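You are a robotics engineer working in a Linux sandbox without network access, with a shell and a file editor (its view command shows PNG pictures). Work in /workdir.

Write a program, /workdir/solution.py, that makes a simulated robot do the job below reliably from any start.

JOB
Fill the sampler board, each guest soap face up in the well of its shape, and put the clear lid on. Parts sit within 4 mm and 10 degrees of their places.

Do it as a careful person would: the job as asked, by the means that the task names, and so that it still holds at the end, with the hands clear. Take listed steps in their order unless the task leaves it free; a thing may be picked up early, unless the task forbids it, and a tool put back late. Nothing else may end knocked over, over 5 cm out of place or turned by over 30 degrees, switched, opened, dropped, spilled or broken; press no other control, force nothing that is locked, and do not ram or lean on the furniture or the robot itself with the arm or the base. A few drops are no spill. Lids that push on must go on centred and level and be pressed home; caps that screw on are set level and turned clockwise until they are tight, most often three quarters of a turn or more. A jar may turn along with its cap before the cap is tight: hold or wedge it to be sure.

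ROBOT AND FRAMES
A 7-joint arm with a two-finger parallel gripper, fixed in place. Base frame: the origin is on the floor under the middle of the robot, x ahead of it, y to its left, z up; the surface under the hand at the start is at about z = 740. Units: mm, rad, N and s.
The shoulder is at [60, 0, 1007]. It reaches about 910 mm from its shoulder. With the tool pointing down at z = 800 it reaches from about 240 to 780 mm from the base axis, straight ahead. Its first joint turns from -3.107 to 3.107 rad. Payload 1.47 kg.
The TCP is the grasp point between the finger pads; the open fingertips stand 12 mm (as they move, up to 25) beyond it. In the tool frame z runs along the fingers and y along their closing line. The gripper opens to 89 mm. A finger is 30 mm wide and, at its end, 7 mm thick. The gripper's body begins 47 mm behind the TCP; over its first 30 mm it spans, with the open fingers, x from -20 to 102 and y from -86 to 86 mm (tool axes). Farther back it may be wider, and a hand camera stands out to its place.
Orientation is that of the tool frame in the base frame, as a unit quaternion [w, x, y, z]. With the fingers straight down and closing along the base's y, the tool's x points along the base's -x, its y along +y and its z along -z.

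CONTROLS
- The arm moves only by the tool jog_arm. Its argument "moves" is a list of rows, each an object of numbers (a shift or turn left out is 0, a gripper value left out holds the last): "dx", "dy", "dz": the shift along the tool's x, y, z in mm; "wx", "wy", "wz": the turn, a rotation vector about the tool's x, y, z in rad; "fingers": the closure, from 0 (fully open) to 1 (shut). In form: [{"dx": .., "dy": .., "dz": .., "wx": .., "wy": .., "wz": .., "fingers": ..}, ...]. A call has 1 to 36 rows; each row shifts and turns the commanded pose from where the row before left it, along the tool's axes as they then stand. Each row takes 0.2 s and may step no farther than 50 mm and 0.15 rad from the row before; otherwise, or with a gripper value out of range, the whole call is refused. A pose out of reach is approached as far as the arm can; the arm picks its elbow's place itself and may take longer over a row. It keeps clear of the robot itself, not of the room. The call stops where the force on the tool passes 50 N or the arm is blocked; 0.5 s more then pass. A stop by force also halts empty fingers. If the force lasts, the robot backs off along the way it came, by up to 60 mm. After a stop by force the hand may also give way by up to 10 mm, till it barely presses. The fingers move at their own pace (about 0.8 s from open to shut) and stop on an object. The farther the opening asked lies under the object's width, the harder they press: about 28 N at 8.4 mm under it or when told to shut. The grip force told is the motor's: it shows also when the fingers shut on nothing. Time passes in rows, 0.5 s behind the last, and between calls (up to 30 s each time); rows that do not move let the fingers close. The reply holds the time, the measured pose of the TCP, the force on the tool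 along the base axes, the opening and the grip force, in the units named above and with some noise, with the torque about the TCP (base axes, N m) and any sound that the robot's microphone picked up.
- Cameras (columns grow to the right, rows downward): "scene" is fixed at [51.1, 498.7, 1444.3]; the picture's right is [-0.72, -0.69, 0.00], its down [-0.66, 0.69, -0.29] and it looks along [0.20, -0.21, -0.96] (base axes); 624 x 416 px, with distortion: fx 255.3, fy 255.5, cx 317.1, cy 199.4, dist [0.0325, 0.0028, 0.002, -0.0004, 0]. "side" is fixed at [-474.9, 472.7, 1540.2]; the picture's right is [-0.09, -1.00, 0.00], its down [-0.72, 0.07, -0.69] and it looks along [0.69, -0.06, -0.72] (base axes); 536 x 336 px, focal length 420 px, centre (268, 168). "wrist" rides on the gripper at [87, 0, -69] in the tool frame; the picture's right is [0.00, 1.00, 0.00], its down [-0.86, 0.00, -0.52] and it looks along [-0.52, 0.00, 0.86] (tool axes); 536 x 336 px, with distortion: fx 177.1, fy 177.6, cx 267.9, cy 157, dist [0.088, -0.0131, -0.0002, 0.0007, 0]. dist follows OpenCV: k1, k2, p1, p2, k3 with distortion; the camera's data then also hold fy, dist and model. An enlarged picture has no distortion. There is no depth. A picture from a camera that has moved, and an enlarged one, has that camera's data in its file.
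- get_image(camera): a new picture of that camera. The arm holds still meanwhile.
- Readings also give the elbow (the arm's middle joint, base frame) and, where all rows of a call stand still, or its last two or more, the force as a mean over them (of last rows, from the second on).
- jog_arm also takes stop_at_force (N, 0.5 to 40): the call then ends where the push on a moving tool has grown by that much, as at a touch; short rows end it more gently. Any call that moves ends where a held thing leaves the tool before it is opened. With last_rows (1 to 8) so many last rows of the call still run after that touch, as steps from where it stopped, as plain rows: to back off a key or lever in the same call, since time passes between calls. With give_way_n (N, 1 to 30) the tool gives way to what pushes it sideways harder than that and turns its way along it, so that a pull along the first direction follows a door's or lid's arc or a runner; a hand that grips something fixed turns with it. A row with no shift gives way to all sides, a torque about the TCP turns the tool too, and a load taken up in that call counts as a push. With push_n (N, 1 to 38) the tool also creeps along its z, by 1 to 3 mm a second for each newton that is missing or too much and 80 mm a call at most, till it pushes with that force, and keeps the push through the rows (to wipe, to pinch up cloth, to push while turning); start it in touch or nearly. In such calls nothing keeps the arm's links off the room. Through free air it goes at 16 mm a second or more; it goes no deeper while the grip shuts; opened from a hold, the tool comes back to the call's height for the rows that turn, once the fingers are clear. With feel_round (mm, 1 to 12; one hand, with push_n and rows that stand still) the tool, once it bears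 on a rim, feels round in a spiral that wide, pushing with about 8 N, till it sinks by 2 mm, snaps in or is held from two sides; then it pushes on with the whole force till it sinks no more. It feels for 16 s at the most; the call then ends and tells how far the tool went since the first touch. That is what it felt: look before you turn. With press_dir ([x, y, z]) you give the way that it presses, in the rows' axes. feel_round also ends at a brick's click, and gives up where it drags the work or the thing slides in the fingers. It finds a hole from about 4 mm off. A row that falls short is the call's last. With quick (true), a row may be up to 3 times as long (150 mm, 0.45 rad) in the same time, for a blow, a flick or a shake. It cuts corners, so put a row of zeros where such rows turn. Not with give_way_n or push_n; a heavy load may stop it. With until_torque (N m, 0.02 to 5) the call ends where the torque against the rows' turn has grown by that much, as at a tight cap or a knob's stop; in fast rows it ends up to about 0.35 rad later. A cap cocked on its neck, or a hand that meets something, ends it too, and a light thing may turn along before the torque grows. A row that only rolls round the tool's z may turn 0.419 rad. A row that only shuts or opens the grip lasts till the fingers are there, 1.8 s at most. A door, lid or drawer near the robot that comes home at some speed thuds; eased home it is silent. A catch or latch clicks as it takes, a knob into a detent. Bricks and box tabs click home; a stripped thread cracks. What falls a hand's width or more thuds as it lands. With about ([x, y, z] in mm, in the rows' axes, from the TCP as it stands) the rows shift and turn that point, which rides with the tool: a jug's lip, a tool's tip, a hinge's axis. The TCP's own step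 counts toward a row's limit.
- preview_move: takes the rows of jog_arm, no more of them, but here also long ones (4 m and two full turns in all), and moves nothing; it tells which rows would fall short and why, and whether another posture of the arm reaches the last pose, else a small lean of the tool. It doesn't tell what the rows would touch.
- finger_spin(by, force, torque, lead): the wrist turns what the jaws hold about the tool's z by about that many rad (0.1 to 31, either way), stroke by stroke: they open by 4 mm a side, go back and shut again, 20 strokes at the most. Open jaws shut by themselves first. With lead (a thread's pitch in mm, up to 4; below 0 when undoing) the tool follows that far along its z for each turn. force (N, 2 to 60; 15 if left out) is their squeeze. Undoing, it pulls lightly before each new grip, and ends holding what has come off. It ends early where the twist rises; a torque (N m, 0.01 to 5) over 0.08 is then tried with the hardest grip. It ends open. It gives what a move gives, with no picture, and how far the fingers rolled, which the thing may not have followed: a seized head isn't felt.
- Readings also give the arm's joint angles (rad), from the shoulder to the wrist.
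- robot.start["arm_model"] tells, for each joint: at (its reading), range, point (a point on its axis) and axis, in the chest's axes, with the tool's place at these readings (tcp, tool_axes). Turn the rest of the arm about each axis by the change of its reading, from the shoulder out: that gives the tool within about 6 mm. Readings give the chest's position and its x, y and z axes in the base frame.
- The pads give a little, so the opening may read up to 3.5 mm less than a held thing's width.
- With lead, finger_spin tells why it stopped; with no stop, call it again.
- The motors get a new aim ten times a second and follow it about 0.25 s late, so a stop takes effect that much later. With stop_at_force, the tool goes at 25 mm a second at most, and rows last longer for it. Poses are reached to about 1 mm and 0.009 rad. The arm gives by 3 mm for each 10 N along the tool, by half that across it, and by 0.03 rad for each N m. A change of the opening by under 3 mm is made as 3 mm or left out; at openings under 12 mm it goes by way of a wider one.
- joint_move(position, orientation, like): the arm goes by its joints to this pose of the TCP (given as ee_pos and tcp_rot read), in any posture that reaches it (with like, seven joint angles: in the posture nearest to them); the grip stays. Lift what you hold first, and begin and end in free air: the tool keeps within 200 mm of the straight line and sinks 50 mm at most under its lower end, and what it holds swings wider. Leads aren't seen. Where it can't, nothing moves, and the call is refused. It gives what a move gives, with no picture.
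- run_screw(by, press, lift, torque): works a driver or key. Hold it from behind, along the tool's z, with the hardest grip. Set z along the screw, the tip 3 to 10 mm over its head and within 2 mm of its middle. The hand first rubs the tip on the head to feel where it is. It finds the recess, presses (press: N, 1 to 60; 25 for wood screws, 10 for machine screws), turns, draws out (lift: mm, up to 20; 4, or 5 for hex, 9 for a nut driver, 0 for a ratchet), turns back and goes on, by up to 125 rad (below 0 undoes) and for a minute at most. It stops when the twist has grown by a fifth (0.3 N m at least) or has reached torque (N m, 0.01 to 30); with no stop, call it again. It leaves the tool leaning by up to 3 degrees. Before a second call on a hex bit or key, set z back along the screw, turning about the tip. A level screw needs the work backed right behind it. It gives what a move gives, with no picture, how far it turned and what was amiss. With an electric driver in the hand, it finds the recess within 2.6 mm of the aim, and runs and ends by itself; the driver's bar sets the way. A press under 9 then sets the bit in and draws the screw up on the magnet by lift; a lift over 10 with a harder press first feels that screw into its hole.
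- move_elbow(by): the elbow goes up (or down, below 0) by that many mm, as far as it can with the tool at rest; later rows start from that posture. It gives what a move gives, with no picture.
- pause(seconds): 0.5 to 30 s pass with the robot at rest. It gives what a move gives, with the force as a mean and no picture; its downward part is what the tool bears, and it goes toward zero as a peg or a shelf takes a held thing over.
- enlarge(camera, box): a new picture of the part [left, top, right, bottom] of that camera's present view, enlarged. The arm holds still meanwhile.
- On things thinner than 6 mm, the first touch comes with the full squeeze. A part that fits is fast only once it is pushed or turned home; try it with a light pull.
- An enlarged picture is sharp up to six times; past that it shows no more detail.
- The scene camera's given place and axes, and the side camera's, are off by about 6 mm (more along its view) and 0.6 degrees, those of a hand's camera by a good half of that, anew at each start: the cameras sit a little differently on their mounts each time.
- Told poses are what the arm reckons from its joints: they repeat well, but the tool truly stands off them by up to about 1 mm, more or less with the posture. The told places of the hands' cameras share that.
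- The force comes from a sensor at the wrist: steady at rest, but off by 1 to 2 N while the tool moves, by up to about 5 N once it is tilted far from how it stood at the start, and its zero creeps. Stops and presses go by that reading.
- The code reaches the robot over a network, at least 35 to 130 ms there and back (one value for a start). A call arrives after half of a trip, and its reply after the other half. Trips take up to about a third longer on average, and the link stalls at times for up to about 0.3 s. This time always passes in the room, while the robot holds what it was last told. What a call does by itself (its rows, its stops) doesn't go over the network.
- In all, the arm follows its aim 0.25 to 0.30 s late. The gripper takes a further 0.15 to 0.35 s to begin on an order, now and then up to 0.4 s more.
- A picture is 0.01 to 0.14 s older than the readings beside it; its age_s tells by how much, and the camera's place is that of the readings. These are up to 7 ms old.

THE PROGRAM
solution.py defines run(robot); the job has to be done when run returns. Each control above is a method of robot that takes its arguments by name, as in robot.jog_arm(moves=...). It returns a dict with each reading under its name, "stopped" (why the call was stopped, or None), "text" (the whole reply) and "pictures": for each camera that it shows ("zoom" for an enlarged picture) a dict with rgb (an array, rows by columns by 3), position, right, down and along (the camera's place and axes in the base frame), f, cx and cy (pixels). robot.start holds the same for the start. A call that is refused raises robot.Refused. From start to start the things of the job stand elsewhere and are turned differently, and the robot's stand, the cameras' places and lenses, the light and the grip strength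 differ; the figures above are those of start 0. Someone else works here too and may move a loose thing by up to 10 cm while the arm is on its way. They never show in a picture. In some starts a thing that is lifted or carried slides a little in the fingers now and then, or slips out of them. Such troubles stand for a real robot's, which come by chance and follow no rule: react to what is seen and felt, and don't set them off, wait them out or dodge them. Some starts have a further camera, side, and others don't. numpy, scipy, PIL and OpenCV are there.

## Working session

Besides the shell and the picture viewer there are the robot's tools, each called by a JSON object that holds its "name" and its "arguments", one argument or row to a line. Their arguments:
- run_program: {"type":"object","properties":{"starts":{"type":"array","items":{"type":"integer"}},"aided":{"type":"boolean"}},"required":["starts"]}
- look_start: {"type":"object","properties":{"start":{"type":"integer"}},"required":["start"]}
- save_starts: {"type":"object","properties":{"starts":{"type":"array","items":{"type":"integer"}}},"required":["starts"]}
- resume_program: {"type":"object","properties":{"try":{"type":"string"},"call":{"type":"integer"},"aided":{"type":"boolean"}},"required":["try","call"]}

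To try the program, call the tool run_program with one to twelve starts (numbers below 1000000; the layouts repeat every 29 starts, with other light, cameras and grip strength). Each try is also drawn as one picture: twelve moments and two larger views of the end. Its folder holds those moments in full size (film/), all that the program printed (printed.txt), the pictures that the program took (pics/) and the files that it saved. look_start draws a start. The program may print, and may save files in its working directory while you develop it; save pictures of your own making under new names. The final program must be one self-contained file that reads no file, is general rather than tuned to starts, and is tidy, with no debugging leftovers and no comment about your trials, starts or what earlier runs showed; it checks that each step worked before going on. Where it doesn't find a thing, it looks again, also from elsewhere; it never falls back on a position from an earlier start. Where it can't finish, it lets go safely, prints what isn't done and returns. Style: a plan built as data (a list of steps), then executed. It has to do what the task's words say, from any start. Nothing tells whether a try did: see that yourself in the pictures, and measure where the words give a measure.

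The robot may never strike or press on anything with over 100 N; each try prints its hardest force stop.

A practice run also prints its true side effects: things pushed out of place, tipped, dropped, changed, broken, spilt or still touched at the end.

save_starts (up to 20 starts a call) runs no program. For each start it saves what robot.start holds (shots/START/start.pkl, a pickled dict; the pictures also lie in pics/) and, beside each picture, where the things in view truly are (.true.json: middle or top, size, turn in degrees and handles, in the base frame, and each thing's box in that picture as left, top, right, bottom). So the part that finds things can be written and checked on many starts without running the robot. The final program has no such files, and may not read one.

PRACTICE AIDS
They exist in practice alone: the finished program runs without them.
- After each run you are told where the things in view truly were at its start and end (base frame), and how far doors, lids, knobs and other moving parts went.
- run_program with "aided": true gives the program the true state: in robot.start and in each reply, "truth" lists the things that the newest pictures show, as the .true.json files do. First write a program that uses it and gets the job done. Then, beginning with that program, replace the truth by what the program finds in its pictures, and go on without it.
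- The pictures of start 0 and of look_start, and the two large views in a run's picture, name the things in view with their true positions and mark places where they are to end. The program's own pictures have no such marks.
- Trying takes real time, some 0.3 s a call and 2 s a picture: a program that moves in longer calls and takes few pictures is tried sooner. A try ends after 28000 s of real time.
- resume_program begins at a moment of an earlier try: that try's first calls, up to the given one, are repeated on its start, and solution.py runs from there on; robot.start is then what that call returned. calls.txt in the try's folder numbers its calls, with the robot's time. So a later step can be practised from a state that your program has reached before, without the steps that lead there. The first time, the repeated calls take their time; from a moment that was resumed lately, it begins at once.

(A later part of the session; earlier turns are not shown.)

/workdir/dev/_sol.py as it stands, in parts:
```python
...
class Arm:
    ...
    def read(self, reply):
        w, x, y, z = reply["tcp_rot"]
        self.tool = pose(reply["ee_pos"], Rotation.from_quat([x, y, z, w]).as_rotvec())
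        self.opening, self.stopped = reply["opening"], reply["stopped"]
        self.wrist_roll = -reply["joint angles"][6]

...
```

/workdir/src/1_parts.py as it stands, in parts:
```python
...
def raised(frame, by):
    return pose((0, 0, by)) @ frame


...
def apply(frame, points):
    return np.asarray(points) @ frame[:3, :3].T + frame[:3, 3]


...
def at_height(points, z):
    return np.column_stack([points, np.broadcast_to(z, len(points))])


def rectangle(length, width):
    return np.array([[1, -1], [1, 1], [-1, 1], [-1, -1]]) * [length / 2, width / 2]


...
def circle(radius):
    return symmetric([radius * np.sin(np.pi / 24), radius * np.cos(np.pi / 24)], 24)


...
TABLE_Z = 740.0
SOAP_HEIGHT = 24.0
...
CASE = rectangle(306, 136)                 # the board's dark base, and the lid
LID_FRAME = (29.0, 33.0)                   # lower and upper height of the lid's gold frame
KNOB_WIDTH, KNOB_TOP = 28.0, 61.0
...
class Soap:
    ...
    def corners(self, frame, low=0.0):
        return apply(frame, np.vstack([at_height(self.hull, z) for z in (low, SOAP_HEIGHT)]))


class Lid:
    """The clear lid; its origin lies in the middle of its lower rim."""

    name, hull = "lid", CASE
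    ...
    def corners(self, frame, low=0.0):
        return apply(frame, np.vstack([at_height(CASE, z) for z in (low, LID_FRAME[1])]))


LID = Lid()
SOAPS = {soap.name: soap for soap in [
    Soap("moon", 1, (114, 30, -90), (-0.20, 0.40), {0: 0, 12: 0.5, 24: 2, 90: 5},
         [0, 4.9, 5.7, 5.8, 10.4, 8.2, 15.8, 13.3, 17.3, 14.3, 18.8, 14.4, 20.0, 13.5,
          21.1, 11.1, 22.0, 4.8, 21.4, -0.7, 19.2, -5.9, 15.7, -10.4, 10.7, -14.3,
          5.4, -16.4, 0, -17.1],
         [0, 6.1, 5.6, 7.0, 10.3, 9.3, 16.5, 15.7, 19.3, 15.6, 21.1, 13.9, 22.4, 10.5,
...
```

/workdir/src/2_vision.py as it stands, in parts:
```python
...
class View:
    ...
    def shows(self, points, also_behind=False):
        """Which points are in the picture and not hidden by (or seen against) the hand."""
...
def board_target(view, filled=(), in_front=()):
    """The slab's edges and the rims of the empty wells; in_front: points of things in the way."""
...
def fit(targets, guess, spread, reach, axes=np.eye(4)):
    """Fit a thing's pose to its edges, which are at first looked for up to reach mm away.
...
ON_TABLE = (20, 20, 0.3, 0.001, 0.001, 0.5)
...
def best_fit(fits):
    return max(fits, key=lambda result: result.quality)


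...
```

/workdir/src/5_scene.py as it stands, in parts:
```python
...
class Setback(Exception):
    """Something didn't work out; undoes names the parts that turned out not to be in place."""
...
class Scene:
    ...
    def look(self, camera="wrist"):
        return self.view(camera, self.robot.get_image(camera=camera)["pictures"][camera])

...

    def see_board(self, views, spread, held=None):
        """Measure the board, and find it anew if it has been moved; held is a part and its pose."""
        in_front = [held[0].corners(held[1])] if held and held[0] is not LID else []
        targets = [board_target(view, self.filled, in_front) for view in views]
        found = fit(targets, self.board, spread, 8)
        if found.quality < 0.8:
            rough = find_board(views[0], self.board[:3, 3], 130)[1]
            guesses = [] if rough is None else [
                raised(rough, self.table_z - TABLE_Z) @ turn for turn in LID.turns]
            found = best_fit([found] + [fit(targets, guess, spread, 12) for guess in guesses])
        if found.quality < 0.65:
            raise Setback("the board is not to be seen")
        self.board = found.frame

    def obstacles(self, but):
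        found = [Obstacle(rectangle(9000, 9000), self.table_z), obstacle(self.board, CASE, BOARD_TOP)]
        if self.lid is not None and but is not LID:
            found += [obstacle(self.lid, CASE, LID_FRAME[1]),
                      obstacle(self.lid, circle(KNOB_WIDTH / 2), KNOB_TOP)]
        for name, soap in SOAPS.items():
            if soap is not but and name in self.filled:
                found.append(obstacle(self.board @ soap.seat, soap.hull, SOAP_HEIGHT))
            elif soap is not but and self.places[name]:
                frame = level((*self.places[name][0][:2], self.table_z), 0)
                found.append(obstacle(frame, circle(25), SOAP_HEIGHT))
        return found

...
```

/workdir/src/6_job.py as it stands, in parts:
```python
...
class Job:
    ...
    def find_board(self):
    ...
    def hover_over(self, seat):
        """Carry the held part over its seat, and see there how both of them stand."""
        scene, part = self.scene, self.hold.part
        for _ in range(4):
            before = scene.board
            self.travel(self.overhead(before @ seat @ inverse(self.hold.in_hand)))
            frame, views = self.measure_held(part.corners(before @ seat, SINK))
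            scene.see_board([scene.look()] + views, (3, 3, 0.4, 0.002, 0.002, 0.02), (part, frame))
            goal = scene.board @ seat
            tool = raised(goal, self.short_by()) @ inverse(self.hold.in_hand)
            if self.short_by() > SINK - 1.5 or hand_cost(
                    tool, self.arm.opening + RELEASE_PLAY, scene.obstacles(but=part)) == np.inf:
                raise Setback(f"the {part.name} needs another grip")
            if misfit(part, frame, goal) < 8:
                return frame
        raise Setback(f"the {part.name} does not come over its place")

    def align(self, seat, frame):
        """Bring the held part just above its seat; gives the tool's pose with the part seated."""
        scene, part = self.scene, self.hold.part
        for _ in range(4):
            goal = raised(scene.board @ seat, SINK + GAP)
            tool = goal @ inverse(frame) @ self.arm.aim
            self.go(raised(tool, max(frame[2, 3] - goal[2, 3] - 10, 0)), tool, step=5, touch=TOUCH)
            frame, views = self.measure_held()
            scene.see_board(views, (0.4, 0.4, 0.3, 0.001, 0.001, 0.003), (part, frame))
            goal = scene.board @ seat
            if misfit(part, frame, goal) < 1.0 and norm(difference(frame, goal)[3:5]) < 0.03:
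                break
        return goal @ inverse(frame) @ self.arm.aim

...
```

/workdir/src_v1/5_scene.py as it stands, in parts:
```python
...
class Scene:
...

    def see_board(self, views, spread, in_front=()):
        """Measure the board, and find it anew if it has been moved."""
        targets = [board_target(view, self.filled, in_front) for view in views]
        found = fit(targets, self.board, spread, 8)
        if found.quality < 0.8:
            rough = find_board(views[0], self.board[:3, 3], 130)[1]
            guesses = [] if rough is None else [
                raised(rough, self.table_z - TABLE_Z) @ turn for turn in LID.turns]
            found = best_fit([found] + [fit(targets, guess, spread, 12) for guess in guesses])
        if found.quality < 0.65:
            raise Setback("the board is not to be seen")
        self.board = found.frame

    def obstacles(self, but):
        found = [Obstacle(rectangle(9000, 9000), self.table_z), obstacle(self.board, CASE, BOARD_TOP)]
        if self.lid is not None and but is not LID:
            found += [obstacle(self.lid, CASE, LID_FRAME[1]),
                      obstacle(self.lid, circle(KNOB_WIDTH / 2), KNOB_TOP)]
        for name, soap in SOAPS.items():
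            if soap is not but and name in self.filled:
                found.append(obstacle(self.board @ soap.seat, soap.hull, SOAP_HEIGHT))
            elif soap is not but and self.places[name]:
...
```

View /workdir/runs/009_start1/film.png

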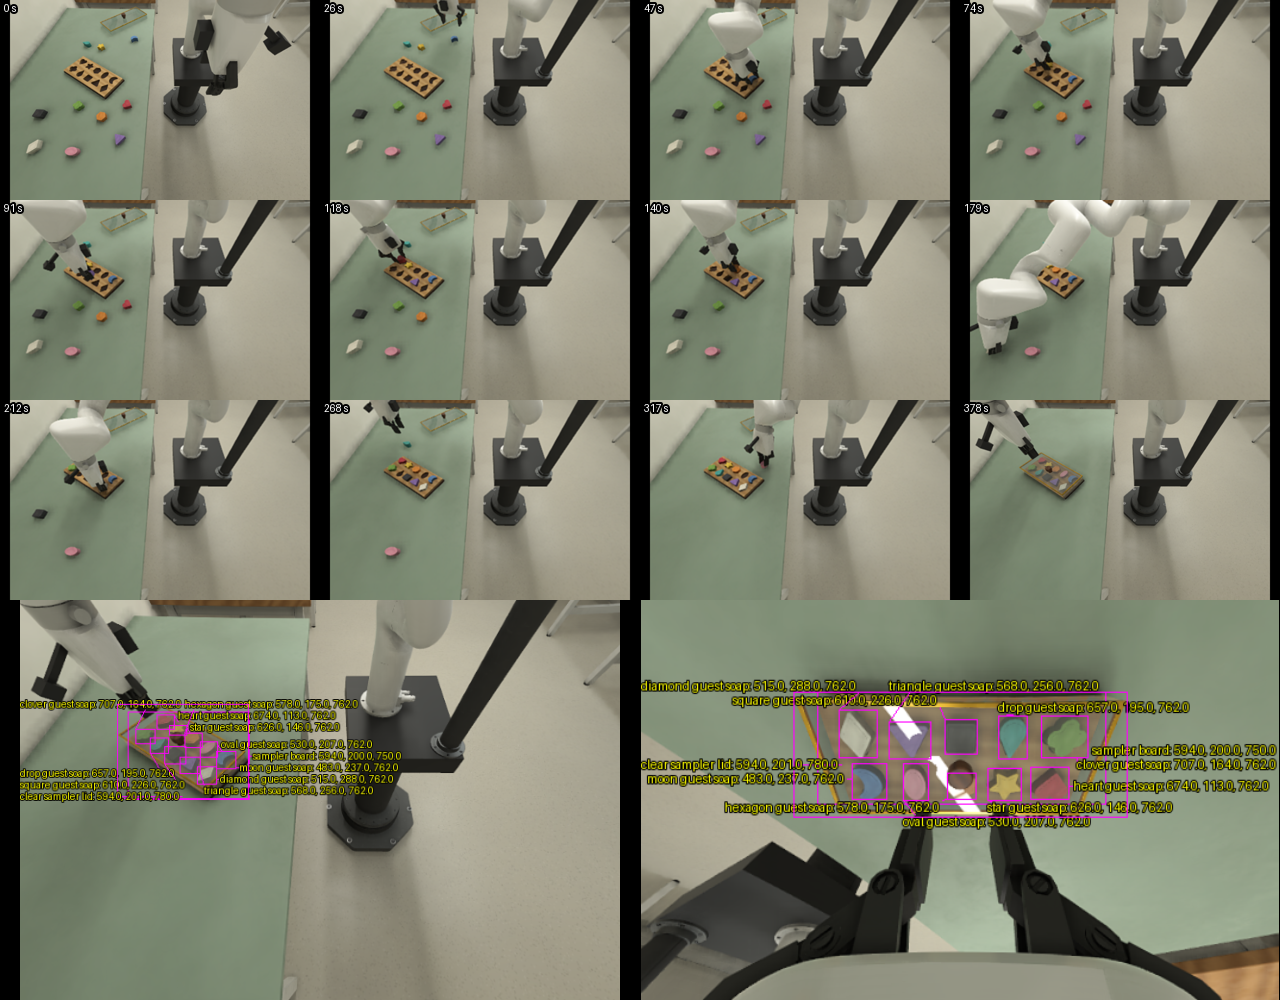

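```bash
cd /workdir && python3 - <<'E'
p='/workdir/src/5_scene.py'; s=open(p).read()
a=s.index('    def see_board'); b=s.index('    def obstacles')
s=s[:a]+'''    def see_board(self, views, spread, in_front=()):
        """Measure the board, and find it anew if it has been moved."""
        targets = [board_target(view, self.filled, in_front) for view in views]
        found = fit(targets, self.board, spread, 8)
        if found.quality < 0.8:
            rough = find_board(views[0], self.board[:3, 3], 130)[1]
            guesses = [] if rough is None else [
                raised(rough, self.table_z - TABLE_Z) @ turn for turn in LID.turns]
            if self.filled:
                guesses = [guess for guess in guesses if guess[:3, 0] @ self.board[:3, 0] > 0]
            found = best_fit([found] + [fit(targets, guess, spread, 12) for guess in guesses])
        if found.quality < 0.65:
            raise Setback("the board is not to be seen")
        self.board = found.frame

    def glimpse_board(self, views, in_front):
        """Refine the board's pose from the few edges that a close view shows."""
        targets = [board_target(view, self.filled, in_front) for view in views]
        self.board = fit(targets, self.board, (0.4, 0.4, 0.3, 0.001, 0.001, 0.002), 2).frame

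'''+s[b:]
open(p,'w').write(s)
p='/workdir/src/6_job.py'; s=open(p).read()
s=s.replace("scene.see_board([scene.look()] + views, (3, 3, 0.4, 0.002, 0.002, 0.02), (part, frame))","scene.see_board([scene.look()] + views, ON_TABLE, part.hides(frame))")
s=s.replace("scene.see_board(views, (0.4, 0.4, 0.3, 0.001, 0.001, 0.003), (part, frame))","scene.glimpse_board(views, part.hides(frame))")
open(p,'w').write(s)
p='/workdir/src/1_parts.py'; s=open(p).read()
s=s.replace('''for z in (low, SOAP_HEIGHT)]))
''','''for z in (low, SOAP_HEIGHT)]))

    def hides(self, frame):
        """The corners of each piece that can't be seen through."""
        return [self.corners(frame)]
''')
s=s.replace('''for z in (low, LID_FRAME[1])]))
''','''for z in (low, LID_FRAME[1])]))

    def hides(self, frame):
        """The corners of each piece that can't be seen through."""
        knob = np.vstack([at_height(circle(KNOB_WIDTH / 2), z) for z in (LID_FRAME[1], KNOB_TOP)])
        bars = [np.vstack([at_height(ring[[k - 1, k]], z) for z in LID_FRAME
                           for ring in (CASE, rectangle(296, 126))]) for k in range(4)]
        return [apply(frame, piece) for piece in (knob, *bars)]
''')
open(p,'w').write(s)
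E
./build.sh
```

```text
1573 solution.py
```

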